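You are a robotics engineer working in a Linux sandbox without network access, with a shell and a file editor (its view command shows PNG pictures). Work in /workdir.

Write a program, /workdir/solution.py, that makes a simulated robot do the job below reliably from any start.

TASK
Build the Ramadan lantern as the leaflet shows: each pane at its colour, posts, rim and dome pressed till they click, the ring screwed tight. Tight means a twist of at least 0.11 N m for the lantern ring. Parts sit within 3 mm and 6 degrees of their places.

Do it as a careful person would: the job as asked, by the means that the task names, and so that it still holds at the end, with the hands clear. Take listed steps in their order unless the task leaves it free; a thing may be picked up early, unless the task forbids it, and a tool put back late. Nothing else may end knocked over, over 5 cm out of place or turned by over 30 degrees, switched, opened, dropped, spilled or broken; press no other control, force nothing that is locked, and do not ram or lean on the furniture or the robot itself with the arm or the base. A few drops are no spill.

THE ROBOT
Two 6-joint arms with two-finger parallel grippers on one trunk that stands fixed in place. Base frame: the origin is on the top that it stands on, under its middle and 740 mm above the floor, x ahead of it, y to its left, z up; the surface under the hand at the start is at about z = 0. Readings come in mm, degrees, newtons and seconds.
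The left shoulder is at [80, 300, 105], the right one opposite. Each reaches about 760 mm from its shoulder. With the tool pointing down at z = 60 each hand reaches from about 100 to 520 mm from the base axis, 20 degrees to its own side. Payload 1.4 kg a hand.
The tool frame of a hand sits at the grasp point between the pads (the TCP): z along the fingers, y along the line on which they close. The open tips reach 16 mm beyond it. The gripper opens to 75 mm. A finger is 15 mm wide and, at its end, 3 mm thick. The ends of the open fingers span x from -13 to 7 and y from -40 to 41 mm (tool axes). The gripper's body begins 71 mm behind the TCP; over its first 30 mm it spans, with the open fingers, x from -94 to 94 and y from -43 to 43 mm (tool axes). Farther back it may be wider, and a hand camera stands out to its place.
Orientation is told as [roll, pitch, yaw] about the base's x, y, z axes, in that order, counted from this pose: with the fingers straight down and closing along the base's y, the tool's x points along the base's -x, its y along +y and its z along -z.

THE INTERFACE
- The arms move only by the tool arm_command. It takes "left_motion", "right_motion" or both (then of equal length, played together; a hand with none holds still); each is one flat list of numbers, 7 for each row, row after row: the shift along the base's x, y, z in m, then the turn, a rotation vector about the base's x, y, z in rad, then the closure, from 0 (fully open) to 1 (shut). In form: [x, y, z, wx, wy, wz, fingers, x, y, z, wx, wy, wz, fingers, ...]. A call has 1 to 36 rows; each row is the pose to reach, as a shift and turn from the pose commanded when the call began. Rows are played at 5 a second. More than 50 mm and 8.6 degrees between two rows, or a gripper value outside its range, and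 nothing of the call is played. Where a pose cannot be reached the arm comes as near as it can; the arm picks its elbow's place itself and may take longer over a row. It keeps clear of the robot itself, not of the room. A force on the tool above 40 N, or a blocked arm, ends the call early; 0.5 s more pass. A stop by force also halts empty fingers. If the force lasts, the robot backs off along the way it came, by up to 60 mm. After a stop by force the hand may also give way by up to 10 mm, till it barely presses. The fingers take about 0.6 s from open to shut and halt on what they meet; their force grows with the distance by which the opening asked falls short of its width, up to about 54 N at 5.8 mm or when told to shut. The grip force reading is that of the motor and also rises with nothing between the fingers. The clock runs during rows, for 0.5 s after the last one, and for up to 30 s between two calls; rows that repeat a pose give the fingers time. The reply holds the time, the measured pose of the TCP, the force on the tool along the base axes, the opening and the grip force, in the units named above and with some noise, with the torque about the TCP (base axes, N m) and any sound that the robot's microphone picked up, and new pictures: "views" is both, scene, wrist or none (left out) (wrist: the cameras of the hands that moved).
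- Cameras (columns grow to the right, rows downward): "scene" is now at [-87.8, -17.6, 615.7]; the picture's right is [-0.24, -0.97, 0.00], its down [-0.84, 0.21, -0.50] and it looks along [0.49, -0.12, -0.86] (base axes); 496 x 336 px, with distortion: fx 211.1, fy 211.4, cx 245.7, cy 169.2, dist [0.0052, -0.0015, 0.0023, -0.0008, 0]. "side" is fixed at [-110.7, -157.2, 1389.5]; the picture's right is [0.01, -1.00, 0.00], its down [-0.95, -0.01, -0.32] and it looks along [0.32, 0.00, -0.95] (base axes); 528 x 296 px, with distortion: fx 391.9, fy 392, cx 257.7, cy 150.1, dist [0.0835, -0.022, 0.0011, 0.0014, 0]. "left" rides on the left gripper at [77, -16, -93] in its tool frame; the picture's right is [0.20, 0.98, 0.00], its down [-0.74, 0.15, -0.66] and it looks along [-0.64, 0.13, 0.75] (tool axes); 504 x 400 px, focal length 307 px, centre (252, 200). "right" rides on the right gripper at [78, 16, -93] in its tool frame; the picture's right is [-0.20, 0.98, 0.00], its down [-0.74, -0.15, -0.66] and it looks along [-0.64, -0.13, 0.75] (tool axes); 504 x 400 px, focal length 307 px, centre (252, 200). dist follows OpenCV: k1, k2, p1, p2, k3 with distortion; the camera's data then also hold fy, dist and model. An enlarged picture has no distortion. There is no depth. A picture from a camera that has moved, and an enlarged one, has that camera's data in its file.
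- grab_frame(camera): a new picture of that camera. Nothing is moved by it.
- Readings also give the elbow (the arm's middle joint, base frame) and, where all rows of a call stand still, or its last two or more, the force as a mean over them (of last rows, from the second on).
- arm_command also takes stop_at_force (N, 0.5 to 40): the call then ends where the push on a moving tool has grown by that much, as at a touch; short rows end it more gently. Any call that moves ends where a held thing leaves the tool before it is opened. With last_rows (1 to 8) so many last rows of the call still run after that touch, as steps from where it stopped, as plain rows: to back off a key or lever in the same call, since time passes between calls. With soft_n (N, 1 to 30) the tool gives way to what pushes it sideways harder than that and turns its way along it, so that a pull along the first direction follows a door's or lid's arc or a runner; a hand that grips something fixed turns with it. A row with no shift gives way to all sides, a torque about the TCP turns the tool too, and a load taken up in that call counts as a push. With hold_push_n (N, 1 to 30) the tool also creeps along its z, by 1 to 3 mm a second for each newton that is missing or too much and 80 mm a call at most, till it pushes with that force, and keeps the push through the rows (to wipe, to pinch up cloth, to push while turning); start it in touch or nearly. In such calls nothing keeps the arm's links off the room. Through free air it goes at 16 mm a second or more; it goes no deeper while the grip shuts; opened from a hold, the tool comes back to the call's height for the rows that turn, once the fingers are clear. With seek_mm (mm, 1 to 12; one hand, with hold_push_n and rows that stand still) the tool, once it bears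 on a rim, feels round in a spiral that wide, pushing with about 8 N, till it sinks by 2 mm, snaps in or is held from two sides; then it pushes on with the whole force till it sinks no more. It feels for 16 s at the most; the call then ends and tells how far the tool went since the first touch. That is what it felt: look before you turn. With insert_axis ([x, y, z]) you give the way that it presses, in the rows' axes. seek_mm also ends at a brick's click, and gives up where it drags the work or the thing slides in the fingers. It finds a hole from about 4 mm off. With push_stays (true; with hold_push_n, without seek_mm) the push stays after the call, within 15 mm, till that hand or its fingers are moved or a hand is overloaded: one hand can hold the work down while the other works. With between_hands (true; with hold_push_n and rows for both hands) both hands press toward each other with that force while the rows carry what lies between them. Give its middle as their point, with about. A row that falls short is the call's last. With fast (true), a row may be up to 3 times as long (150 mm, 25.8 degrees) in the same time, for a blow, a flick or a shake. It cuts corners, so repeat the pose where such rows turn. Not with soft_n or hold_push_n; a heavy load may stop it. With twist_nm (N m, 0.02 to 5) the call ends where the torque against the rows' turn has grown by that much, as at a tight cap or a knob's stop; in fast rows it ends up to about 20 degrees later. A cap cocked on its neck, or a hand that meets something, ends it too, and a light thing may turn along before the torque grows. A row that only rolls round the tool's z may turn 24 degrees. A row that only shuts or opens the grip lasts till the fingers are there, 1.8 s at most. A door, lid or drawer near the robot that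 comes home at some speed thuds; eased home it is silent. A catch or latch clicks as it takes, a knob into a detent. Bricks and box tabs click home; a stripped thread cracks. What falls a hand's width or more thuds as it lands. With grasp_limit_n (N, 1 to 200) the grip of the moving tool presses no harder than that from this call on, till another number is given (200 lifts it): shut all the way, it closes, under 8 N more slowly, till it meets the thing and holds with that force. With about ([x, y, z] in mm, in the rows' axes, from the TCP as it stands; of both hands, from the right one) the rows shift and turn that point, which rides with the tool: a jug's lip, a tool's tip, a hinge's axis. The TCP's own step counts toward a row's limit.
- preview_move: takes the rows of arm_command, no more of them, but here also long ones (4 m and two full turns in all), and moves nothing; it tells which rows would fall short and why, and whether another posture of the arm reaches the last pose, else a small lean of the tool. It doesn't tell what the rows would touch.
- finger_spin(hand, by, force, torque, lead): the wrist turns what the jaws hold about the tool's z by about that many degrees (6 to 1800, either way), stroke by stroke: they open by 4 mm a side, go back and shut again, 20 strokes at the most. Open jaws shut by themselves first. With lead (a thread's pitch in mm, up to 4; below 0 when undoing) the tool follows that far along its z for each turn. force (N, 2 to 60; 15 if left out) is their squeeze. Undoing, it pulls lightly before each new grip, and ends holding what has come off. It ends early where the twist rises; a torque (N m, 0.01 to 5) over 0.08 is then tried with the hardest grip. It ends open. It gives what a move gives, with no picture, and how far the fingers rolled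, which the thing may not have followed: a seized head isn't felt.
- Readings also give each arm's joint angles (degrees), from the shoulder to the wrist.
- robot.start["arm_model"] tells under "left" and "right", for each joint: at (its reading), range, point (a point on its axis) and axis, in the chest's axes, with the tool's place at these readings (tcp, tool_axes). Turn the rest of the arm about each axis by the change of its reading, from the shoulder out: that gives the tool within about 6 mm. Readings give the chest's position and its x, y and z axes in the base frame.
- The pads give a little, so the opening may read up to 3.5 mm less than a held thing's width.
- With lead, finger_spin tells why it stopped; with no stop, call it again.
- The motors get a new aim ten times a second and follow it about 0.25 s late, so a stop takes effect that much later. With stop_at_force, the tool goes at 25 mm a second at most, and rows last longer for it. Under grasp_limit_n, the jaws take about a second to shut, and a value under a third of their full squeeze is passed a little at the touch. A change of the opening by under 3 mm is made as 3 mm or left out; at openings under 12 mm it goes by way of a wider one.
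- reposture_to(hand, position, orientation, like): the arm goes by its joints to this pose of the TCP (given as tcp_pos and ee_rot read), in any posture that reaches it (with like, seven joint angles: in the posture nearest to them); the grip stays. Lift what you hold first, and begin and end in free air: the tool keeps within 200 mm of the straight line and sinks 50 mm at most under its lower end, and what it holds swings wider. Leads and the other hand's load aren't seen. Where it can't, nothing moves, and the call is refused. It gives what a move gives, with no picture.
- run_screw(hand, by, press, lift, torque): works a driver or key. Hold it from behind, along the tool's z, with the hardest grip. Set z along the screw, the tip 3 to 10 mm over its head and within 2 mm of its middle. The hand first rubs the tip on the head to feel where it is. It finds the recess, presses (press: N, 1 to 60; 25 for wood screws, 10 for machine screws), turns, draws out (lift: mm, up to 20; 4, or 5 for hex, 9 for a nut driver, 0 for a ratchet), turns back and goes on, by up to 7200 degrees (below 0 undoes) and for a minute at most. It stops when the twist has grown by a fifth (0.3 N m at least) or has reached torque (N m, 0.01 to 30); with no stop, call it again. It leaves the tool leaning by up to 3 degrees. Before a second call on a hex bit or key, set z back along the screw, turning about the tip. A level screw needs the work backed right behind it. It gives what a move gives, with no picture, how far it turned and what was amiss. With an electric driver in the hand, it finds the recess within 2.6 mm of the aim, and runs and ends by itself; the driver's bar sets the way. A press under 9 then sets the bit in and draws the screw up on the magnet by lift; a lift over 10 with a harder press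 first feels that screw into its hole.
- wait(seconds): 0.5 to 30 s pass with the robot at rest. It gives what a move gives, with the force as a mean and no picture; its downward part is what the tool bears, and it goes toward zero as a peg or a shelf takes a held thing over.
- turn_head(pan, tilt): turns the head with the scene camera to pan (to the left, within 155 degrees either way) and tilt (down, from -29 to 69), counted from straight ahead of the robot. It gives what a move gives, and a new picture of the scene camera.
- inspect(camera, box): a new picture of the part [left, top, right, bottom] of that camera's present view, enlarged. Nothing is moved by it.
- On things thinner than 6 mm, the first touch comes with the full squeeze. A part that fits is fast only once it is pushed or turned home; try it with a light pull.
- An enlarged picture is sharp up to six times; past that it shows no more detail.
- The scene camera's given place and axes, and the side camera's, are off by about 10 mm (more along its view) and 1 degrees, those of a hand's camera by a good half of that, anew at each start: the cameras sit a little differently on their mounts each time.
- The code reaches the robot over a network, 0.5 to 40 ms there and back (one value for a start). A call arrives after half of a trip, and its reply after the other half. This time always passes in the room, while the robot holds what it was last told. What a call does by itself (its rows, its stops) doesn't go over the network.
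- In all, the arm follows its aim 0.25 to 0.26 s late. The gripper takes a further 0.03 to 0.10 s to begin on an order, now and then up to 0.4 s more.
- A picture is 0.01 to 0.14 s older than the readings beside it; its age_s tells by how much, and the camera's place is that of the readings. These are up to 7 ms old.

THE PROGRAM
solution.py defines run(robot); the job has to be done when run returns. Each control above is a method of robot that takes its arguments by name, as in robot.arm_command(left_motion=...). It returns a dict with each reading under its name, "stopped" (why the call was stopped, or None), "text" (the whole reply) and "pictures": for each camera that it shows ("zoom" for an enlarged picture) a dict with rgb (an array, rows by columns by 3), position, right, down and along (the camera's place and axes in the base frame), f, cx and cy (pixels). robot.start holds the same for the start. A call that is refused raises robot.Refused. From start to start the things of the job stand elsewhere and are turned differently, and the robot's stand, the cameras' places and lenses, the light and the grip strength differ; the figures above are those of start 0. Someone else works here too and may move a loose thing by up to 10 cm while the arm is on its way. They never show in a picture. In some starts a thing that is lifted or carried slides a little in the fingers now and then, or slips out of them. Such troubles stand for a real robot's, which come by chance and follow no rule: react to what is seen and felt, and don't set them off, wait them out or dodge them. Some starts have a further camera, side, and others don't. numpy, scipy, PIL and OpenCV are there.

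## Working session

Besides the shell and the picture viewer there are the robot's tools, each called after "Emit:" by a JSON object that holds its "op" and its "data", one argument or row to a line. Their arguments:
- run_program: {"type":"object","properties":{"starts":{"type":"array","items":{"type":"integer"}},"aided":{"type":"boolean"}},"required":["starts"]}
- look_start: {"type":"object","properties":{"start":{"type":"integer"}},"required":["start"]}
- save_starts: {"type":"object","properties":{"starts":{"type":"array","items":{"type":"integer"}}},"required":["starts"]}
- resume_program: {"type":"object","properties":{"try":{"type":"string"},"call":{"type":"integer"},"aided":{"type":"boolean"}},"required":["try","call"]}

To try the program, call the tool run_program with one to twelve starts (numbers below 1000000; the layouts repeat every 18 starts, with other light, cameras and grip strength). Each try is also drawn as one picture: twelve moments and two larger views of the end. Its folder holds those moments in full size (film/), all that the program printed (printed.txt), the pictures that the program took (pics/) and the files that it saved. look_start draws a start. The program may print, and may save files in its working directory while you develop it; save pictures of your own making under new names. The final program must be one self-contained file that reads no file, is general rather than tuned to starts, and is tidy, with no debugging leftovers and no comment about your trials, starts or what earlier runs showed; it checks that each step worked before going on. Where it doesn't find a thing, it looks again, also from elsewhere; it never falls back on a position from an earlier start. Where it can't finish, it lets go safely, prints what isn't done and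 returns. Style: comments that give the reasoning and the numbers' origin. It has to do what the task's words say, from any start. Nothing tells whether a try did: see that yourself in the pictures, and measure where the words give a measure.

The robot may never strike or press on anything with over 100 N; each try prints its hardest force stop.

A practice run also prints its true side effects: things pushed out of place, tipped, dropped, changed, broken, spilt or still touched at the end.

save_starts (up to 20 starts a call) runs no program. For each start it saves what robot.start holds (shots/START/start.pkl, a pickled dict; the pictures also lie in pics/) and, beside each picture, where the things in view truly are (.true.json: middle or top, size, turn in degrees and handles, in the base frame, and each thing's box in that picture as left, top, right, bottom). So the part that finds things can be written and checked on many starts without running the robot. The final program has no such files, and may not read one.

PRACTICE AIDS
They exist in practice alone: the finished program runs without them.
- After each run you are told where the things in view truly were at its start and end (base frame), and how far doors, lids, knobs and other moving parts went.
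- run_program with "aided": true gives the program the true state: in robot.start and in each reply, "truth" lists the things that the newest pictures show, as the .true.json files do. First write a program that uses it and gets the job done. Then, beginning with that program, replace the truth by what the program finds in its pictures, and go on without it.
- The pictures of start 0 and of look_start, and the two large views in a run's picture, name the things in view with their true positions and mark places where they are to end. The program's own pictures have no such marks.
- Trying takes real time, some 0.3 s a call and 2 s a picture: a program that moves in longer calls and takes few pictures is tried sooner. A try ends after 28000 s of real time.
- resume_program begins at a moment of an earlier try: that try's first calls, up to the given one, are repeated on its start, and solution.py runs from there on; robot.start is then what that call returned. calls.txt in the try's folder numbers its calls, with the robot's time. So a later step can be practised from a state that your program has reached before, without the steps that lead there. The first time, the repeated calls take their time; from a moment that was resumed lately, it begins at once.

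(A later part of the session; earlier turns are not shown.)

```bash
cd /workdir; cat dev/steps.py; ls runs | tail -14; nproc
```

```text
# ---------------------------------------------------------------- making room, and putting things right

def free_hands(cell):
    """Take any push off, let go of what is better not lifted, and get out of tight places."""
    for arm in cell.arms.values():
        part = arm.held
        if arm.push.any() and not (part and part.clicked):
            arm.relax()
        with contextlib.suppress(Trouble):
            if part and (arm.width < 0.4 * arm.held_width or part not in cell.parts or part.clicked):
                let_go(arm, 12)
            elif clearance(arm, arm.joints)[0] < 8 or part and part.T[2, 3] < 15:
                arm.line(shifted(z=25) @ arm.T if part else approach(arm.T, 30))


def recover(cell, thing, afresh):
    """After a failed step, get the hands clear and find out where the thing is. If afresh, it does not stay in the hand."""
    free_hands(cell)
    arm = cell.hand_with(thing)
    # A post that has swung in the fingers only swings farther with each try.
    swung = arm and thing.step is set_post and angle(arm.grip[:3, 2], arm.planned[2, :3]) > 8
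    if arm and (afresh or swung or arm.manner is thing.across):
        set_aside(arm)
    elif arm or thing.holder is cell.base or not cell.marks:        # without marks, the survey begins afresh anyway
        return
    if thing.T is not None:
        arm = cell.nearest_arm(thing)
        if thing.taken_from[0] in cell.racks and thing.is_over(*thing.taken_from):       # it may have dropped back
            cell.set_in(thing, *thing.taken_from)
        if thing.holder:
            if not look_over(arm, thing.holder):
                locate(cell, thing.holder)
            if look_over(arm, thing):
                return
        elif thing.is_over(cell.base, thing.seat):
            check_base(cell)
            thing.T = cell.base.T @ thing.seat
            if turn_to(arm, apply(thing.T, thing.middle), (170, 260), [thing]) and check_seat(arm, thing, 6):
                return
        elif abs(apply(thing.T, thing.points)[:, 2].min()) < 8:
            with contextlib.suppress(Trouble):      # where the hand cannot go, the head may still see
                if look_over(arm, thing):
                    return
    locate(cell, thing)


def has_gone(cell, thing):
    """Whether the head has a good sight of the thing's place, and the thing is not there."""
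    found = glance(cell, 'scene', thing, shift=(6, 6, 3))
    return found.shown > 30 and found.share < 0.3 or found.good(0.6) and norm((found.T - thing.T)[:3, 3]) > 10


def check_base(cell):
    if has_gone(cell, cell.base):
        locate(cell, cell.base)


def check_table(cell):
    """Someone else works here too: find anew whatever is no longer at its place on the table."""
    for thing in [cell.base] + cell.parts:
        if thing.holder is None and not cell.hand_with(thing) \
                and (thing.T is None or apply(thing.T, thing.points)[:, 2].min() < 8 and has_gone(cell, thing)):
            locate(cell, thing)


def persist(cell, thing, step, tries=8):
    """Do a step with a thing; after each failure, take stock and begin it again."""
    for attempt in range(tries):
        try:
            note('=====', getattr(step, '__name__', 'pull'), thing.name, attempt, DBG['time'])
            if attempt:
                recover(cell, thing, attempt == 4)
            return step(cell, thing)
        except (Trouble, ValueError) as trouble:        # the sums end in the latter where there is nothing to reckon with
            print('%s: %s' % (thing.name, trouble))
            note('TROUBLE', thing.name, trouble, where(trouble))
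    raise Trouble('no success with the %s in %d tries' % (thing.name, tries))


def in_the_way(cell, site, spots, radius):
    """Whether things of this radius at these spots would stop the base on its way to the site, or crowd it there."""
    gaps = cdist(np.atleast_2d(spots)[:, :2], np.linspace(cell.base.T[:2, 3], site[:2], 12))
    # 160 mm leave the gripper's body room beside the finished lantern.
    return (gaps.min(1) < np.minimum(cell.base.radius + radius + 10, gaps[:, 0] - 1)) | (gaps[:, -1] < 160)


def free_spots(cell, part, arm, count):
    """Spots on the table, some way apart, that have room for the part and suit this arm."""
    spots = block(np.arange(160, 420, 15), np.arange(-560, 440, 15), (0,))
    room = table_gaps(cell, spots, [part], part.radius + 70) - part.radius
    cost = np.abs(np.linalg.norm(spots - arm.shoulder, axis=1) - 250) + 0.3 * cdist(spots, part.T[None, :3, 3])[:, 0] - 2 * room
    cost[(room < 15) | in_the_way(cell, cell.site[:3, 3], spots, part.radius + 10)] = np.inf
    chosen = []
    while len(chosen) < count and np.isfinite(cost.min()):
        chosen.append(spots[np.argmin(cost)])
        cost[np.linalg.norm(spots - chosen[-1], axis=1) < 50] = np.inf
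    return np.reshape(chosen, (-1, 3))


def put_down(arm, goals):
    """Set the held part on the table in one of these poses."""
    T = goals[easiest(arm, shifted(z=4) @ goals, 21)]
    arm.travel(shifted(z=25) @ T @ inv(arm.grip))
    arm.line(shifted(z=5) @ T @ inv(arm.grip))
    arm.line(shifted(z=-4) @ T @ inv(arm.grip), step=2, touching=True)
    let_go(arm).T = T


def set_aside(arm):
    """Set the held part on a free spot of the table, as it is held."""
    spots = shifted(*free_spots(arm.cell, arm.held, arm, 6).T)
    rest = arm.held.rests[-1] if arm.manner is arm.held.across else arm.held.resting(arm.held.T)
    put_down(arm, (spots[:, None] @ rz(np.arange(0, 360, 20)) @ rest).reshape(-1, 4, 4))


def shift(cell, part, arms=None):
    """Move a part to a free spot, turned so that one of these arms can easily take it. Tells whether any grasp would do."""
    goals, (hold, rest) = [], (part.across, part.rests[-1]) if part.fallen else (part.hold, part.rests[0])
    for arm in arms or cell.arms.values():
        poses = (shifted(*free_spots(cell, part, arm, 5).T)[:, None] @ rz(np.arange(0, 360, 30)) @ rest).reshape(-1, 4, 4)
        score = ease_at(arm, poses[:, None] @ hold.poses, hold.opening, [part]).max(1)
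        goals += list(poses[score > score.max(initial=-np.inf) - 4])
    if not goals:
        raise Trouble('there is no free spot for the %s' % part.name)
    goals = np.array(goals)
    arm = grab(cell, part, [part.hold] + part.spare, goals, 25)
    if arm:
        put_down(arm, goals)
        if not see(arm, part):
            raise Trouble('the %s is not where it was set down' % part.name)
    return arm is not None


def slide(cell, thing, hold, goal, force):
    """Pinch a thing that is too big to lift, and drag it over the table to the goal.

    It takes about so many newtons, which the arm is asked for beforehand; later it is asked for what it took."""
    own = [thing] + cell.parts_in(thing)
    scores = np.array([np.minimum(ease_at(arm, thing.T @ hold.poses, hold.opening, [thing]),
                                  ease_at(arm, goal @ hold.poses, hold.opening, own)) - hold.costs for arm in cell.arms.values()])
    if np.isinf(scores.max()):
        raise Trouble('no hand can drag the %s' % thing.name)
    i, k = np.unravel_index(np.argmax(scores), scores.shape)
    arm, moment = list(cell.arms.values())[i], 0.0
    note('slide', thing.name, arm.hand, scores.max(), thing.T, goal)
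    arm.other.park()
    if not look_over(arm, thing):
        raise Trouble('the %s is not where it was' % thing.name)
    take(arm, thing, hold, hold.poses[k])
    try:
        for _ in range(14):
            way, spin = (goal[:3, 3] - thing.T[:3, 3]) * (1, 1, 0), wrap(heading(goal[:, 0]) - heading(thing.T[:, 0]))
            left, centre = max(norm(way), 2 * abs(spin)), arm.grip[:3, 3]
            note('drag', thing.T, left, force, moment, arm.width, arm.force)
            if left < 8:
                break
            share = min(1.0, 30 / left)
            there = shifted(*thing.T[:2, 3] + share * way[:2]) @ rz(heading(thing.T[:, 0]) + share * spin)
            arm.line(there @ inv(arm.grip), push=arm.torques(np.r_[force * way / left, 0, 0, moment], centre), touching=True)
            behind = (there - thing.T)[:3, 3] @ unit(way)       # the arm gives by about 8 mm for each newton here
            force, moment = np.clip(force + behind / 8, 0, 14), np.clip(arm.wrench(centre)[5], -0.7, 0.7)
        arm.relax()
    finally:
        let_go(arm, 12, hold.lead)
        cell.put(thing, level(thing.T))
    if not look_over(arm, thing):
        raise Trouble('the %s is not where it was dragged' % thing.name)


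def best_pull(cell, rack, parts):
    """Where the rack lets these parts be taken most easily. It stays within 40 mm of its place, where 50 are allowed."""
    def gap(T):
        edges = np.vstack([np.linspace(*corners, 12) for corners in rack.points[::2].reshape(2, 2, 3)])
        return table_gaps(cell, apply(T, edges), [rack] + cell.parts_in(rack), 5.0).min()

    def merit(T):
        cell.put(rack, T)
        scores = [choose_grasp(cell.arms.values(), part, [part.hold] + part.spare * (part.holder is None), None, 0).score
                  for part in parts]
        away = norm((T - rack.home)[:2, 3])
        note('pull', sixes(inv(rack.home) @ T), np.array(scores))
        return np.clip(scores, -60, 15).sum() - 0.3 * away - 500 * (away > 46) + 5 * (T is start)

    start, yaws = rack.T, (0, -12, 12) if rack is cell.racks[0] else (0,)       # a post turns in its hole, a pane does not
    goals = [rack.home @ rz(bend) @ shifted(distance) @ rz(yaw - bend)
             for distance, bend, yaw in itertools.product((24, 32, 40), range(0, 360, 30), yaws)]
    goal = max([start] + [T for T in goals if gap(T) > min(gap(start), 3)], key=merit)
    cell.put(rack, start)
    return None if goal is start else goal


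def pull_rack(cell, rack, parts):
    """Pull a rack, if that helps much in taking these parts from it or from beside it."""
    if not look_over(cell.nearest_arm(rack), rack):
        raise Trouble('the %s is not where it was' % rack.name)
    rack.home = rack.T if rack.home is None else rack.home
    while cell.parts_in(rack) and (goal := best_pull(cell, rack, parts)) is not None:
        # The handle is a pane or post near the rack's middle, taken low, so that the rack neither turns nor tips.
        handle = min(cell.parts_in(rack), key=lambda p: abs(p.seat[1, 3]))
        length, width, _ = np.ptp(handle.points, axis=0)
        poses = handle.seat @ rz([0, 180])[:, None] @ held_at((-0.2 * length, 0, 42), [35, 42, 50])
        slide(cell, rack, Hold(poses, 0.0, width + 12, width, lead=80), goal, 1.5)
        if norm((rack.T - rack.home)[:2, 3]) < 46:
            break


def make_room(cell, part):
    """No grasp fits round a part, so move its nearest neighbour."""
    def gap(thing):
        return box_gap(apply(inv(thing.T), part.T[None, :3, 3]).T, thing.points)[0]

    neighbour = min((t for t in cell.racks + cell.parts if t is not part and t.holder is None and t.T is not None), key=gap)
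    if gap(neighbour) > 110:
        raise Trouble('no hand can take the %s' % part.name)
    persist(cell, neighbour, functools.partial(pull_rack, parts=[part]) if neighbour in cell.racks else shift, 2)


# ---------------------------------------------------------------- the steps of the leaflet

def choose_site(cell):
    """Where the base is to stand: near enough to the left arm for all six slots, and to the right for the top parts.

    From 320 and 380 mm on, the arms have to lean more and more. The panes' racks are on the left, so a
    corner of the base is to point at that shoulder: then each slot takes a pane with a moderate roll of the wrist."""
    base, sites = cell.base, block(np.arange(190, 271, 10), np.arange(-30, 71, 10), (0,))
    sites = np.vstack([sites, base.T[:3, 3] * (1, 1, 0)])
    left, right, drag = cdist([cell.left.shoulder, cell.right.shoulder, sites[-1]], sites)
    loose = [part for part in cell.parts if part.holder is None]
    cost = np.maximum(left - 320, 0) / 10 + np.maximum(right - 380, 0) / 10 + 0.01 * drag \
        + np.maximum(150 - table_gaps(cell, sites, [base] + loose, 150.0), 0) / 10 + np.maximum(190 - sites[:, 0], 0) \
        + [3 * sum(in_the_way(cell, site, part.T[:3, 3], part.radius)[0] for part in loose) for site in sites]
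    site, yaw = sites[np.argmin(cost)], heading(base.T[:, 0])
    return shifted(*site) @ rz(yaw + wrap(heading(site - cell.left.shoulder) - yaw, 60))


def set_base(cell, base):
    def off_site(leeway=1.0):
        off = sixes(inv(cell.site) @ base.T)
        return norm(off[:2]) > 14 * leeway or abs(wrap(off[5], 60)) > 8 * leeway

    check_table(cell)
    cell.site = choose_site(cell)
    note('site', cell.site, base.T)
    for part in cell.parts:
        if part.holder is None and in_the_way(cell, cell.site[:3, 3], part.T[:3, 3], part.radius)[0]:
            if not persist(cell, part, shift):
                raise Trouble('the %s cannot be moved out of the way' % part.name)
    if off_site():
        # One finger goes into the candle's well, the other outside a flat of the base.
        poses = base.alike[:, None] @ held_at((0, (WELL_SIDE + BASE_SIDE) / 2, BASE_TOP - 8), [0, 8], (0, 0, TIP))
        slide(cell, base, Hold(poses, 0.0, 66, 52.5), cell.site, 6.0)
    if not off_site(1.6) and cdist(np.array(cell.marks)[:, :2], base.T[None, :2, 3]).min() > 30:
        calibrate(cell, base, 3)        # the arms' errors matter most where the lantern is built
        check_base(cell)
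    if off_site(1.6):
        raise Trouble('the base is not at its site')


def fetch(cell, part, hover, turns=None):
    """Take a part for the lantern, if need be after setting it down afresh. Returns the arm and the seat, turned to suit it."""
    seats = part.place @ (part.alike if turns is None else turns)
    goals, givers = cell.base.T @ seats, None
    for _ in range(4):
        if part.fallen:
            givers = [arm.other for arm in cell.arms.values()
                      if np.isfinite(ease_at(arm, goals[:, None] @ part.hold.poses, part.hold.opening, [part], hover)).any()]
            givers = [arm for arm in givers if arm is not part.poor_giver] or givers
            arm = grab(cell, part, [part.across], None, 0, givers)
        else:
            arm = grab(cell, part, [part.hold], goals, hover)
        if arm:
            arm = pass_on(arm, goals, hover) if arm.manner is part.across else arm
            part.seat = seats[easiest(arm, goals, hover)]
            return arm, part.seat
        if part.holder or not shift(cell, part, givers):
            make_room(cell, part)
    raise Trouble('no hand can take the %s for the lantern' % part.name)


def set_candle(cell, candle):
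    arm, seat = fetch(cell, candle, 35)
    bring(arm, shifted(z=35) @ seat)
    any(lower(arm, seat, 4) for _ in pecks(arm, shifted(z=BASE_TOP - WELL_FLOOR) @ seat))
    leave(arm, 19)


def set_pane(cell, pane):
    """A pane goes in corner first, slides to the slot's end and then stands up, which needs no exact heading."""
    def slanted(along, height, slant=6.0):
< truncated lines 290-417 >
...ight between the pads
    for _ in range(6):
        hover(arm, shifted(z=2.5) @ entry)
        arm.line(tool_for(arm, shifted(z=-3) @ entry), step=1.5, touching=True)
        arm.line(tool_for(arm, shifted(z=-3) @ entry), step=0.5, push=downward(arm, 3), touching=True)
        measure(arm, ring)
        off = offset(arm, start)
        note('on stud', off, arm.force)
        if norm(off[:2]) < 4:       # the turning also rubs it toward the middle, where it drops over the stud
            for turned in np.linspace(0, sweep, 5)[1:]:
                height = min(off[2], offset(arm, start)[2]) - 1
                way = [tool_for(arm, shifted(z=height) @ start @ rz(-a)) for a in (turned - sweep / 8, turned)]
                arm.line(*way, step=6, push=downward(arm, 3), touching=True)
            note('turned', offset(arm, start))
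        arm.relax()
        before = offset(arm, start)[2]
        if cell.all_clicked():      # the arm is so soft here that a pull of 1.5 N lifts what is loose by over 5 mm
            arm.line(shifted(z=2) @ arm.T, step=1, push=downward(arm, -1.5), touching=True)
        rise = offset(arm, start)[2] - before
        measure(arm, ring)
        off = offset(arm, start)
        note('pulled', rise, off, arm.force)
        arm.relax()
        if rise < 2.5 and norm(off[:2]) < 4.5 and off[2] < RING_ENTRY - 0.5:
            ring.seat = shifted(z=RING_ENTRY - 3) @ start @ rz(off[5])
            return leave(arm, 30)       # wide enough to pass the loop
        arm.line(shifted(z=max(RING_ENTRY + 5 - off[2], 1)) @ arm.T, step=3)
    raise Trouble("the ring's thread does not catch")


def tighten(cell, ring):
    """Screw the ring down in quarter turns, taking its loop by the faces and by the edges in turn.

    A hard grip lets every jolt of the arm through to the dome's click, so it is kept for the last 3 mm."""
    def tool(yaw):
        return cell.base.T @ shifted(z=height) @ ring.place @ rz(yaw) @ grasp

    def sweep(first, last, **options):
        arm.line(*[tool(yaw) for yaw in np.linspace(first, last, int(abs(first - last) / 8) + 2)[1:]], rest=0, **options)

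    def hand_yaw():
        return end + wrap(heading((inv(cell.base.T @ ring.place) @ arm.T @ inv(grasp))[:, 0]) - end)

    def twist():
        return arm.torque[2] + np.cross(arm.T[:3, 3] - ring.T[:3, 3], arm.force)[2] / 1000

    def creep():
        """Go on in small steps. Of the reading, 0.06 N m are friction and 0.03 noise; it rises by a good 0.01 N m a
        degree once the ring is seated. So 3 degrees past a steady 0.22 N m, the twist is about 0.2 N m."""
        first, readings = hand_yaw(), [0, 0]
        for yaw in np.arange(first - 1.5, max(first - 30, end - 4), -1.5):
            arm.line(tool(yaw), step=3, touching=True)
            readings.append(twist())
            steady = np.median(readings[-3:])
            note('creep', yaw, hand_yaw(), twist(), arm.width)
            slipping = arm.width < arm.held_width - 0.5     # the loop is working its way out of the pads
            if slipping or steady >= 0.22:
                if not slipping:
                    arm.line(tool(yaw - 3), step=3, touching=True)
                note('final', hand_yaw(), twist(), arm.width)
                print('ring: the twist reads %.2f N m' % steady)
                return steady >= 0.19
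        return False

    # The loop's edges belong in the middle of the pads; for its faces the pads have to lie on its near arc.
    grasp, _ = grasps = [held_at((0, 0, RING_LOOP), 60, pad) for pad in ((0, 0, 10), (-1.5, 0, 7))]
    arm = max(cell.arms.values(), key=lambda arm: turning_range(arm, ring, grasp, 60)[1])
    end = turning_range(arm, ring, grasp, 60)[0] - 50
    note('range', arm.hand, turning_range(arm, ring, grasp, 60))
    seat = inv(ring.place) @ ring.seat
    height, yaw = seat[2, 3], heading(seat[:, 0])
    arm.closure = 1 - 60 / FULL_OPENING
    arm.travel(approach(tool(end + 45), 40))
    for stroke in range(48):        # the thread has under 7 turns of 1 mm
        if stroke % 3 == 0:
            found = measure(arm, ring, 0 if stroke else 4)
            if not found.good(0.4):
                ring.holder = None
                raise Trouble('the ring is not seen on its stud')
            seat = inv(cell.base.T @ ring.place) @ found.T
            # Each picture tells the height to 1.5 mm only, but the thread tells exactly how it changes.
            height, yaw = height + (seat[2, 3] - height) / min(2 + stroke / 3, 5), heading(seat[:, 0])
        begin = end + 8 + (yaw - end - 8) % 90
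        grasp, low = grasps[round((begin - yaw) / 90) % 2], height < 3
        if stroke:
            sweep(hand_yaw(), begin, step=14)
        else:
            arm.line(approach(tool(begin), 40), tool(begin))
        arm.settle(tool(begin), (0, 0, 10), 2.5, 1)
        arm.fingers(0, gently=not low)
        note('stroke', stroke, height, yaw, begin - end, arm.width, apply(arm.T, (0, 0, 10)) - apply(tool(begin), (0, 0, 10)))
        ring.holder = None
        arm.hold(ring, inv(arm.T) @ cell.base.T @ shifted(z=height) @ ring.place @ rz(yaw))
        try:
            if not (2 < arm.width < 8 or 33 < arm.width < 39):
                raise Trouble('the fingers missed the ring')
            try:
                sweep(begin, end, step=7 if low else 14, touching=True, twist_nm=0.12,
                      push=downward(arm, 1.5 if height > 5 else 0))
                resists = twist() >= 0.15
            except Stopped:
                resists = True
            note('   end', hand_yaw() - end, twist(), arm.force, arm.width, resists)
            ring.tight = resists and low and creep()
            if arm.push.any():
                arm.relax(1)
        finally:
            turned = begin - hand_yaw()
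            height, yaw, arm.held = height - turned / 360, yaw - turned, None
            cell.set_in(ring, cell.base, shifted(z=height) @ ring.place @ rz(yaw))
            arm.fingers(60)
        if ring.tight or not cell.all_clicked():
            break
    with contextlib.suppress(Trouble):
        sweep(hand_yaw(), end + 45, step=14)
        arm.line(approach(arm.T, 40))
    if not cell.all_clicked():
        raise Trouble('a click has come undone')
    if not ring.tight:
        raise Trouble('the ring does not get tight')


# ---------------------------------------------------------------- the job

class Part(Thing):
    """A part of the lantern: its place on the base, the step that sets it there, and how it is taken.

    The spare holds are only for moving it on the table. A part that can fall over has a hold across it for that
    case, and then its last rest is the lying one."""

    def __init__(self, name, model, turns, place, step, hold, spare=(), across=None, clicks=False, rests=(np.eye(4),)):
        super().__init__(name, model, turns=turns, rests=rests)
        self.place, self.step, self.hold, self.spare, self.across, self.clicks = place, step, hold, list(spare), across, clicks
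        self.spins, self.tight = step is set_ring, False
        self.poor_giver = None      # the arm that has failed to pass it to the other one
        if step is set_pane:        # a pane is the same either way up
            self.alike = np.vstack([self.alike, shifted(z=PANE_HEIGHT) @ ry(180) @ self.alike])

    @property
    def fallen(self):
        return self.across is not None and abs(self.T[2, 2]) < 0.5


def make_parts():
    """All parts in the leaflet's order. The more upright the hand, the stiffer the arm, hence the cost of a tilt."""
    def hold(poses, tilts, *sizes):
        tilts = np.array(tilts, float)
        return Hold(poses(tilts), 0.4 * np.abs(tilts), *sizes)

    def lying(length, width, thickness, height, leans, yaw=0):
        """The holds from above on a lying part. At this height and with these leans, the other hand has room at its top."""
        def across(heights, leans, rolls):
            heights, leans, rolls = np.meshgrid(heights, leans, rolls)
            depths = thickness / 2 - 0.8 - 5.8 * np.abs(np.sin(np.radians(leans)))      # the fingertips are 11.6 mm wide
            poses = rz(yaw) @ shifted(depths, 0, heights) @ held_at((0, 0, 0), 90 + leans, (1.2, 0, TIP)) @ rz(rolls)
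            return Hold(poses, 0.4 * np.abs(leans) + 0.1 * np.abs(heights - height), width + 14, width, 2.0)

        return {'across': across(height, leans, 0),
                'spare': [across(np.linspace(11, length - 11, 4), np.arange(-24, 25, 12), (0, 180))]}

    rim_foot = BASE_TOP + POST_HEIGHT
    crown_foot = rim_foot + RIM_PLATE + KNOB_TOP
    # Close to a wall there is room for the gripper's body only if the hand leans sideways.
    leans, tilts = np.meshgrid((0, -10, 10, -15, 15, -20, 20, -25, 25), np.arange(0, 51, 10))
    candle = Hold(shifted(z=47) @ rx(leans) @ held_at((0, 0, 0), tilts), 0.3 * tilts + 0.5 * np.abs(leans), 33, 22)
    pane = hold(lambda t: held_at((0, 0, PANE_HEIGHT - 12), t), (15, 20, 25, 30, 35, 40, 50), 22, 4)
    # A post is taken by its pin. From above the hand's camera tells its height badly; beyond 25 degrees it may lose its foot.
    tilts = np.array([15, 20, 25, 30, 35, 42, 50])
    post = Hold(on_axis(POST_HEIGHT, tilts, 2.8), 8 + 0.4 * abs(tilts - 20) + np.maximum(tilts - 25, 0), 9, 4.6, 2.0)
    rim = hold(lambda t: np.array([held_at((0, side * COLLAR_OUT, RIM_PLATE + 1.5), t, (7, 0, TIP)) for side in (1, -1)]),
               (10, 20, 30, 40), 16, 2.5)       # by a wall of its collar
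    dome = hold(lambda t: rz([0, 20, 40])[:, None] @ on_axis(63, t), (25, 30, 35, 40, 45), 44, 23.8)       # by its knob
    crown = hold(lambda t: on_axis(2.5, t), (30, 35, 40, 45), 54, 34)
    nut = hold(lambda t: rz(90) @ held_at((0, 0, 6), 90 - t, (2.5, 0, 12.5)), (0, 5, 10, 15, 20), 36, 22.4)
    # The ring lies on the edges of its nut and its loop, 12 degrees past the level. The hand can lean round the nut.
    leans, tilts = np.meshgrid((0, -9, 9, -18, 18), np.arange(-30, 46, 15))
    lying_nut = Hold(shifted(z=6) @ rz(leans) @ rx(102) @ rz([90, -90])[:, None, None] @ held_at((0, 0, 0), tilts, (1, 0, 11)),
                     0.4 * np.abs(tilts) + 0.8 * np.abs(leans), 34, 22.4)
    return [
        Part('candle', CANDLE, 24, shifted(z=WELL_FLOOR), set_candle, candle, rests=[np.eye(4), ry(90)],
             **lying(58, 22, 22, 11, (0, -12, 12))),
        *[Part('pane', pane_model('glass'), 2, None, set_pane, pane, rests=[rx(-90)],
               **lying(PANE_HEIGHT, 42, 4, 15, (12, 18), 90)) for _ in range(6)],
        *[Part('post', POST, 24, rz(60 * k) @ shifted(PIN_OUT, 0, BASE_TOP), set_post, post,
               clicks=True, rests=[np.eye(4), ry(90)], **lying(POST_HEIGHT, 11, 11, 32, (0, 12))) for k in range(6)],
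        Part('rim', RIM, 6, shifted(z=rim_foot), set_rim, rim, clicks=True),
        Part('dome', dome_model(), 6, shifted(z=rim_foot + RIM_PLATE), set_dome, dome,
             [hold(lambda t: rz([0, 30])[:, None] @ on_axis(65, t), (-10, 0, 12), 44, 23.8)], clicks=True),
        Part('crown', crown_model(True), 24, shifted(z=crown_foot), set_crown, crown,
             [hold(lambda t: on_axis(3.5, t), (-10, 0, 15), 50, 34)]),
        Part('ring', ring_model(), 2, shifted(z=crown_foot + CROWN_HEIGHT), set_ring, nut, [lying_nut], rests=[rx(-102)])]


def survey_room(cell, base):
    """Find the walls and the base, and the errors of the arms and cameras by that and by things far from it."""
    if not cell.marks:
        cell.lens['scene'] = cell.call('turn_head', pan=next(cell.pans), tilt=52)['pictures']['scene']
    views = head_views(cell)
    find_room(cell, views, cell.leaflet, 8.0)
    locate(cell, base, views)
    calibrate(cell, base, 4)
    views = head_views(cell)
    find_room(cell, views, cell.leaflet, 15.0)
    for thing in cell.racks + [part for part in cell.parts if part.step is set_dome]:
        cell.park()
        if pick_out(cell, thing, views, thing.rests[:1]):
            calibrate(cell, thing, 2)


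def survey_table(cell, base):
    """Find all the rest, and which pane belongs in which slot."""
    views = head_views(cell)
    find_room(cell, views, cell.leaflet, 2.0)
    for thing in cell.racks + sorted((p for p in cell.parts if p.holder is None), key=lambda p: -p.radius):
        locate(cell, thing, views)
    cell.park()
    marks = read_marks(cell)
    for pane, slot in zip(cell.parts_in(cell.racks[0]), match_panes(cell, cell.racks[0], marks)):
        pane.name, pane.model = marks[slot] + ' pane', pane_model(marks[slot])
        pane.place = rz(60 * slot + 30) @ shifted(SLOT_OUT, 0, WELL_FLOOR) @ rz(90)
    base.model, cell.floor = base_model(marks), 0.0


def set_part(cell, part):
    cell.fitting = part
    check_table(cell)
    if part.holder is not cell.base:
        part.step(cell, part)
    if part.step in (set_crown, set_ring) and not cell.all_clicked():
        press_again(cell)
    if part.step is set_ring and not part.tight:
        tighten(cell, part)


def furnish(cell):
    cell.parts, cell.leaflet = make_parts(), Thing('leaflet', LEAFLET)
    cell.racks = [Thing('pane rack', PANE_RACK), Thing('post rack', POST_RACK)]
    cell.things += cell.parts + cell.racks + [cell.leaflet]
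    for rack, step in zip(cell.racks, (set_pane, set_post)):
        for part, y in zip([p for p in cell.parts if p.step is step], RACK_PLACES):
            part.holder, part.seat = rack, shifted(0, y, RACK_FLOOR)


def in_order(cell):
    """The parts in the leaflet's order. Of panes and posts the far places come first, so that none hides the next one.

    The posts are taken from right to left: the one nearest the leaflet may need its rack pulled, by one of the others."""
    def nearness(place):
        return -norm(apply(cell.base.T, place[:3, 3]) - cell.left.shoulder)

    posts = cell.parts_in(cell.racks[1])
    for post, place in zip(sorted(posts, key=lambda p: p.T[1, 3]), sorted((p.place for p in posts), key=nearness)):
        post.place = place
    steps = [part.step for part in cell.parts]
    return sorted(cell.parts, key=lambda p: (steps.index(p.step), nearness(p.place)))


def build(cell):
    for arm in cell.arms.values():      # the fingertips may begin just between the tops of the panes
        with contextlib.suppress(Trouble):
            arm.line(shifted(z=20) @ arm.T @ ry(-6))
    for step in (survey_room, survey_table, set_base):
        persist(cell, cell.base, step)
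    for part in in_order(cell):
        persist(cell, part, set_part)


def clear_hands(cell):
    """Set down what is still held, and park the arms."""
    for _ in range(3):
        for arm in cell.arms.values():
            with contextlib.suppress(Trouble, ValueError):
                free_hands(cell)
                if arm.held:
                    set_aside(arm)
                arm.park()


063_start1106
063_start1107
064_start1109
064_start1110
064_start1111
064_start1112
064_start1113
064_start1114
064_start1115
064_start1116
064_start1117
064_start1118
064_start1119
064_start1120
2
```

```bash
cd /workdir; ls runs/064_start1115 | head -20; cat runs/064_start1115/printed.txt | tail -8; sed -n 286,345p dev/steps.py; grep -n "SLOT\|PANE_\|WELL_\|BASE_TOP\|RIM_" dev/parts.py | head -40
```

```text
calls.txt
film
film.png
pics
printed.txt
solution.py
ring: the twist reads 0.27 N m
The lantern is built.

def set_pane(cell, pane):
    """A pane goes in corner first, slides to the slot's end and then stands up, which needs no exact heading."""
    def slanted(along, height, slant=6.0):
        return seat @ shifted(21 + along, 0, height) @ ry(slant) @ shifted(-21)

    arm, seat = fetch(cell, pane, 30)
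    top = BASE_TOP - WELL_FLOOR
    bring(arm, shifted(z=32) @ seat)
    for _ in pecks(arm, slanted(-3, top - 0.5), (21, 0, 0), likely=0.3):
        way = slanted(4, top - 4.5), slanted(4, top - 4.5, 0), slanted(0, top - 11, 0)
        arm.line(*[tool_for(arm, T) for T in way], step=2, touching=True)
        note('stood', offset(arm, seat), arm.force)
        if offset(arm, seat)[2] < top - 5.5 and lower(arm, seat, 3):
            break
    leave(arm, 11)


def set_post(cell, post):
    rack = cell.racks[1]
    if len(cell.parts_in(rack)) == 6:       # beside the leaflet or a wall, a post might be had only with a badly tilted hand
        with contextlib.suppress(Trouble):
            persist(cell, rack, functools.partial(pull_rack, parts=cell.parts_in(rack)), 2)
    arm, seat = fetch(cell, post, 15)
    bring(arm, shifted(*14 * unit(seat[:2, 3]), 15) @ seat)
    any(press(arm, seat, (12, 18)) for _ in pecks(arm, shifted(z=PIN_TOP - BASE_TOP) @ seat))
    leave(arm, 9)


def come_over(cell, part, poses, costs, opening):
    """Bring an empty hand 4 mm over the easiest of these poses at a part of the lantern. Returns the arm and the pose."""
    scores = np.array([ease_at(arm, cell.base.T @ poses, opening, [part], 15) - costs for arm in cell.arms.values()])
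    if np.isinf(scores.max()):
        raise Trouble('no hand can press the %s' % part.name)
    i, *k = np.unravel_index(np.argmax(scores), scores.shape)
    arm, on_base = list(cell.arms.values())[i], poses[tuple(k)]
    arm.closure = 1 - opening / FULL_OPENING
    arm.travel(approach(cell.base.T @ on_base, 25))
    watch(arm, apply(part.T, part.middle))
    for height in (10, 4):
        measure(arm, part)
        arm.settle(shifted(z=height) @ cell.base.T @ on_base, FINGERTIPS)
    return arm, cell.base.T @ on_base


def bear_down(arm, goal, done):
    """Push straight down with the fingertips, which are at the tool pose goal, harder and harder until it is done."""
    for force in (4, 12, 19, 25, 30, 34):       # the robot gives up at 40 N, and presses up to 3 N harder than asked
        arm.line(shifted(z=-1.5) @ arm.T, step=0.8, push=downward(arm, force, FINGERTIPS), touching=True)
        sunk = (apply(goal, FINGERTIPS) - apply(arm.T, FINGERTIPS))[2]
        note('bear', force, done(), sixes(inv(goal) @ arm.T), sunk, arm.force, arm.width)
        if done() or sunk > 6 + 0.3 * force:        # the joints' flex alone makes it seem to sink 0.3 mm a newton
            break


def press_collar(cell, rim):
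    """Press on two opposite corners of the rim's collar with the open fingers, which loads all six pins alike."""
    tilts = np.array([10, 20, 30, 40])
    poses = (rim.seat @ rim.alike)[:, None] @ rz(90) @ held_at((0, 0, COLLAR_TOP), tilts, FINGERTIPS)
    arm, goal = come_over(cell, rim, poses, 0.4 * tilts, FULL_OPENING)
6:BASE_TOP, BASE_SIDE, WELL_FLOOR, WELL_SIDE = 30.4, 61.2, 16.3, 11.6     # the well is the candle's socket
7:SLOT_OUT, PIN_OUT, PIN_TOP = 48.4, 56.4, 38.0
8:PANE_HEIGHT, POST_HEIGHT, POST_PIN = 102.0, 90.0, 8.0
9:RIM_PLATE, COLLAR_TOP, COLLAR_OUT = 6.0, 16.0, 36.0
19:             Piece('gold', lathe([(70.7, 16.4), (70.7, BASE_TOP)], 6))]
28:    corners = block((-21, 21), (-2, 2), (0, PANE_HEIGHT))
69:RIM = six_walls(69.25, 40.25, 0, RIM_PLATE) + six_walls(42.8, 40.25, RIM_PLATE, COLLAR_TOP)
70:PANE_RACK = [Piece('wood', block((-32, 32), (-116.5, 116.5), (0, 22)))]
```

```bash
cd /workdir; sed -n 400,450p dev/skills.py; tail -32 dev/steps.py; grep -n "def good" -B2 -A6 dev/*.py; ls tmp/*.py | tr '\n' ' '
```

```text
    return arm.held.clicked


def lower(arm, seat, beyond):
    """Let a loosely fitting part down to its seat; the command goes so far beyond it. Tells whether it got there."""
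    arm.line(tool_for(arm, shifted(z=-beyond) @ seat), step=2, touching=True)
    note('lowered', offset(arm, seat), arm.force)
    return offset(arm, seat)[2] < 5.5


def check_seat(arm, part, search=0.0):
    """See whether a part that is not held sits at the seat that it was brought to, and note that or where else it is.

    Tells whether it was seen."""
    cell, seat = arm.cell, part.seat
    part.holder, part.T = None, cell.base.T @ seat
    found = measure(arm, part, search)
    off = sixes(inv(cell.base.T @ seat) @ found.T)
    note('LEFT', part.name, off, found.share, found.count)
    if found.good(0.3) and norm(off[:3] * (1, 1, 0.7)) < 4.5 and norm(off[3:5]) < 6 and (part.clicked or not part.clicks):
        cell.set_in(part, cell.base, seat @ rz(off[5] * part.spins))
    elif found.good(0.5):
        part.T = found.T
    return found.good(0.5) or part.holder is cell.base


def confirm(arm, part):
    check_seat(arm, part)
    if part.holder is None:
        fault = 'has not clicked' if part.clicks and not part.clicked else 'is not seen in its place'
        raise Trouble('the %s %s' % (part.name, fault))


def leave(arm, gap):
    """Let go of the part and see that it sits in its place."""
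    confirm(arm, let_go(arm, gap))


    The posts are taken from right to left: the one nearest the leaflet may need its rack pulled, by one of the others."""
    def nearness(place):
        return -norm(apply(cell.base.T, place[:3, 3]) - cell.left.shoulder)

    posts = cell.parts_in(cell.racks[1])
    for post, place in zip(sorted(posts, key=lambda p: p.T[1, 3]), sorted((p.place for p in posts), key=nearness)):
        post.place = place
    steps = [part.step for part in cell.parts]
    return sorted(cell.parts, key=lambda p: (steps.index(p.step), nearness(p.place)))


def build(cell):
    for arm in cell.arms.values():      # the fingertips may begin just between the tops of the panes
        with contextlib.suppress(Trouble):
            arm.line(shifted(z=20) @ arm.T @ ry(-6))
    for step in (survey_room, survey_table, set_base):
        persist(cell, cell.base, step)
    for part in in_order(cell):
        persist(cell, part, set_part)


def clear_hands(cell):
    """Set down what is still held, and park the arms."""
    for _ in range(3):
        for arm in cell.arms.values():
            with contextlib.suppress(Trouble, ValueError):
                free_hands(cell)
                if arm.held:
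                    set_aside(arm)
                arm.park()


dev/see.py-296-        return np.c_[d, np.cross(apply(inv(self.frame), points) - self.x[:3], d)]
dev/see.py-297-
dev/see.py:298:    def good(self, share=0.5, count=25):
dev/see.py-299-        return self.share >= share and self.count >= count
dev/see.py-300-
dev/see.py-301-
dev/see.py-302-def adjust(bodies, edges, width):
dev/see.py-303-    """Least squares for the bodies' poses, in which edges much more than width mm off lose their say."""
dev/see.py-304-    sigma = np.concatenate([b.sigma for b in bodies])
tmp/an1.py tmp/an2.py tmp/an3.py tmp/an4.py tmp/an5.py tmp/an6.py tmp/an7.py tmp/an8.py tmp/an9.py tmp/b.py tmp/ba.py tmp/bm.py tmp/bm2.py tmp/bv.py tmp/c.py tmp/c1.py tmp/c2.py tmp/c3.py tmp/c4.py tmp/c5.py tmp/c6.py tmp/c7.py tmp/col.py tmp/cr.py tmp/cr2.py tmp/devsol.py tmp/e1.py tmp/e2.py tmp/e3.py tmp/e4.py tmp/ed.py tmp/f.py tmp/f1.py tmp/f2.py tmp/f3.py tmp/fin.py tmp/final_A.py tmp/final_B.py tmp/final_check.py tmp/final_try.py tmp/foot.py tmp/g1.py tmp/g2.py tmp/g3.py tmp/g4.py tmp/g5.py tmp/g6.py tmp/g7.py tmp/h.py tmp/hp.py tmp/k.py tmp/k1.py tmp/k2.py tmp/keep_final.py tmp/l1.py tmp/l2.py tmp/l3.py tmp/l4.py tmp/l5.py tmp/l6.py tmp/lay.py tmp/lean.py tmp/lean2.py tmp/m.py tmp/mont.py tmp/moved.py tmp/ov.py tmp/ov2.py tmp/p1.py tmp/p2.py tmp/p3.py tmp/p4.py tmp/p5.py tmp/poststat.py tmp/pp.py tmp/pt.py tmp/q3.py tmp/r1.py tmp/r2.py tmp/r3.py tmp/r4.py tmp/rad.py tmp/rk.py tmp/rp.py tmp/s1.py tmp/sa.py tmp/sa99.py tmp/sag.py tmp/sag2.py tmp/seg.py tmp/solA.py tmp/sol_b200.py tmp/st.py tmp/sub.py tmp/sv.py tmp/sw.py tmp/t.py tmp/top.py tmp/tq.py tmp/tr.py tmp/w1.py tmp/w2.py tmp/w3.py tmp/x.py tmp/y.py 
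```

```bash
cd /workdir; wc -l runs/064_start1120/calls.txt; sed -n 1,3p runs/064_start1120/calls.txt | cut -c1-300; ls runs/064_start1120/pics | wc -l; ls -t tmp/*.png | head -5; grep -n "RACK_PLACES\|RACK_FLOOR" dev/parts.py; grep -n "def line" -A48 dev/arm.py; cat tmp/m.py
```

```text
1440 runs/064_start1120/calls.txt
1 1.9 s arm_command
2 3.9 s arm_command
3 5.0 s turn_head
1350
tmp/m1120.png
tmp/m1101.png
tmp/m1097.png
tmp/m1099.png
tmp/a.png
12:RACK_PLACES = np.arange(100, -101, -40)
13:RACK_FLOOR = 5.0
167:    def line(self, *goals, step=5.0, push=0.0, partly=False, **options):
168-        """Move the tool straight from pose to pose, so many mm to a row, while the push changes evenly.
169-
170-        If partly, it will do to go as far as the joints and the walls allow."""
171-        poses = [self.T]
172-        for goal in goals:
173-            start = poses[-1]
174-            shift, spin = goal[:3, 3] - start[:3, 3], turn_between(start, goal)
175-            n = int(max(norm(shift), 100 * norm(spin)) / step) + 1
176-            poses += [pose(turn(spin * k / n) @ start[:3, :3], start[:3, 3] + shift * k / n) for k in range(1, n + 1)]
177-        path = ik(self.hand, np.array(poses))
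178-        gaps, spare = wall_gaps(self, path), self.margin(path)
179-        in_range = spare[1:] > np.clip(spare[0] - 1, -2, 2 if partly else -2)
180-        off_walls = gaps[1:] > min(gaps[0] - 1, -6)     # the balls that stand for the elbow reach some 13 mm beyond it
181-        free = np.logical_and.accumulate(in_range & off_walls)
182-        if not free[0 if partly else -1]:
183-            raise Trouble('the %s arm cannot follow a straight line there' % self.hand)
184-        path = path[1:][free]
185-        self.follow(path, np.linspace(self.push, np.broadcast_to(push, 6), len(path) + 1)[1:], **options)
186-
187-    def settle(self, goal, point=(0, 0, 0), within=0.8, tries=3):
188-        """Correct in free air until this point of the tool is where the goal pose has it."""
189-        for k in range(tries):
190-            if norm(apply(self.T, point) - apply(goal, point)) < within:
191-                break
192-            self.line(goal, leeway=0.8 + 0.5 * k)       # it may have to push a loose pane aside
193-
194-    def fingers(self, opening, gently=False):
195-        """Set the opening (mm; 0 squeezes, with 15 N if gently) while the arm's command stays as it is."""
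196-        self.closure = float(np.clip(1 - opening / FULL_OPENING, 0, 1))
197-        self.command([0.0] * 6 + [self.closure], grasp_limit_n=15 if gently else 200)       # such a row waits for the fingers
198-
199-
import sys, cv2, numpy as np
# usage: m.py out cols scale files...
out=sys.argv[1]; cols=int(sys.argv[2]); sc=float(sys.argv[3]); fs=sys.argv[4:]
ims=[cv2.imread(f) for f in fs]
ims=[cv2.resize(i,None,fx=sc,fy=sc,interpolation=cv2.INTER_CUBIC if sc>1 else cv2.INTER_AREA) for i in ims]
H=max(i.shape[0] for i in ims); W=max(i.shape[1] for i in ims)
rows=(len(ims)+cols-1)//cols
M=np.zeros((rows*H,cols*W,3),np.uint8)
for k,(i,f) in enumerate(zip(ims,fs)):
    cv2.putText(i,f.split('/')[-1][:-4],(3,14),0,0.45,(0,255,255),1)
    M[k//cols*H:k//cols*H+i.shape[0],k%cols*W:k%cols*W+i.shape[1]]=i
cv2.imwrite(out,M)
```

```bash
cd /workdir; awk '{print}' runs/064_start1120/calls.txt | cut -c1-170 | sed -n 380,400p; ls runs/064_start1120/pics | sed -n 400,410p; cat tmp/h.py
```

```text
380 526.2 s arm_command
381 527.3 s arm_command
382 528.2 s arm_command
383 530.5 s arm_command
384 535.4 s arm_command
385 539.7 s arm_command
386 540.1 s inspect
387 540.2 s inspect
388 540.3 s inspect
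389 542.5 s arm_command
390 542.6 s inspect
391 542.7 s inspect
392 542.8 s inspect
393 544.4 s arm_command
394 545.5 s arm_command
395 545.5 s inspect
396 545.6 s inspect
397 545.7 s inspect
398 547.3 s arm_command
399 548.4 s arm_command
400 548.4 s inspect
1279_zoom.png
127_zoom.json
127_zoom.png
1280_zoom.json
1280_zoom.png
1282_zoom.json
1282_zoom.png
1284_zoom.json
1284_zoom.png
1286_zoom.json
1286_zoom.png
import sys,glob,os
src=open('/workdir/tmp/devsol.py').read()
exec(src); DBG['draw']=False
def note(*a,**k): pass
def state(run,pat,k=0):
    cell=Cell(type('R',(),{'start':pickle.load(open('/workdir/shots/0/start.pkl','rb'))})); furnish(cell)
    f=sorted(glob.glob('/workdir/runs/%s/%s.pkl'%(run,pat))); load_state(cell,f[k]); return cell
def whyl(arm,q,opening=None,ignore=()):
    out={}
    for t in arm.cell.obstacles():
        if t not in ignore: out[t.name]=min(out.get(t.name,99),clearance(arm,q,opening,[o for o in arm.cell.obstacles() if o is not t],loaded=False,alone=True)[0])
    out['self/floor']=clearance(arm,q,opening,arm.cell.obstacles(),loaded=False,alone=True)[0]
    return [(k,round(float(v),1)) for k,v in sorted(out.items(),key=lambda kv:kv[1])[:3]]
import json
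def loadpic(f):
    d=json.load(open(f[:-4]+'.json')); d['rgb']=cv2.imread(f)[:,:,::-1].copy(); return d
@functools.lru_cache(None)
def picmap(run):
    calls=[int(l.split()[0]) for l in open(f'/workdir/runs/{run}/calls.txt') if l.split()[3:4]==['inspect']]
    fs=sorted(glob.glob(f'/workdir/runs/{run}/pics/*_zoom.png'),key=lambda f:int(os.path.basename(f).split('_')[0]))
    return dict(zip(calls,fs))
```

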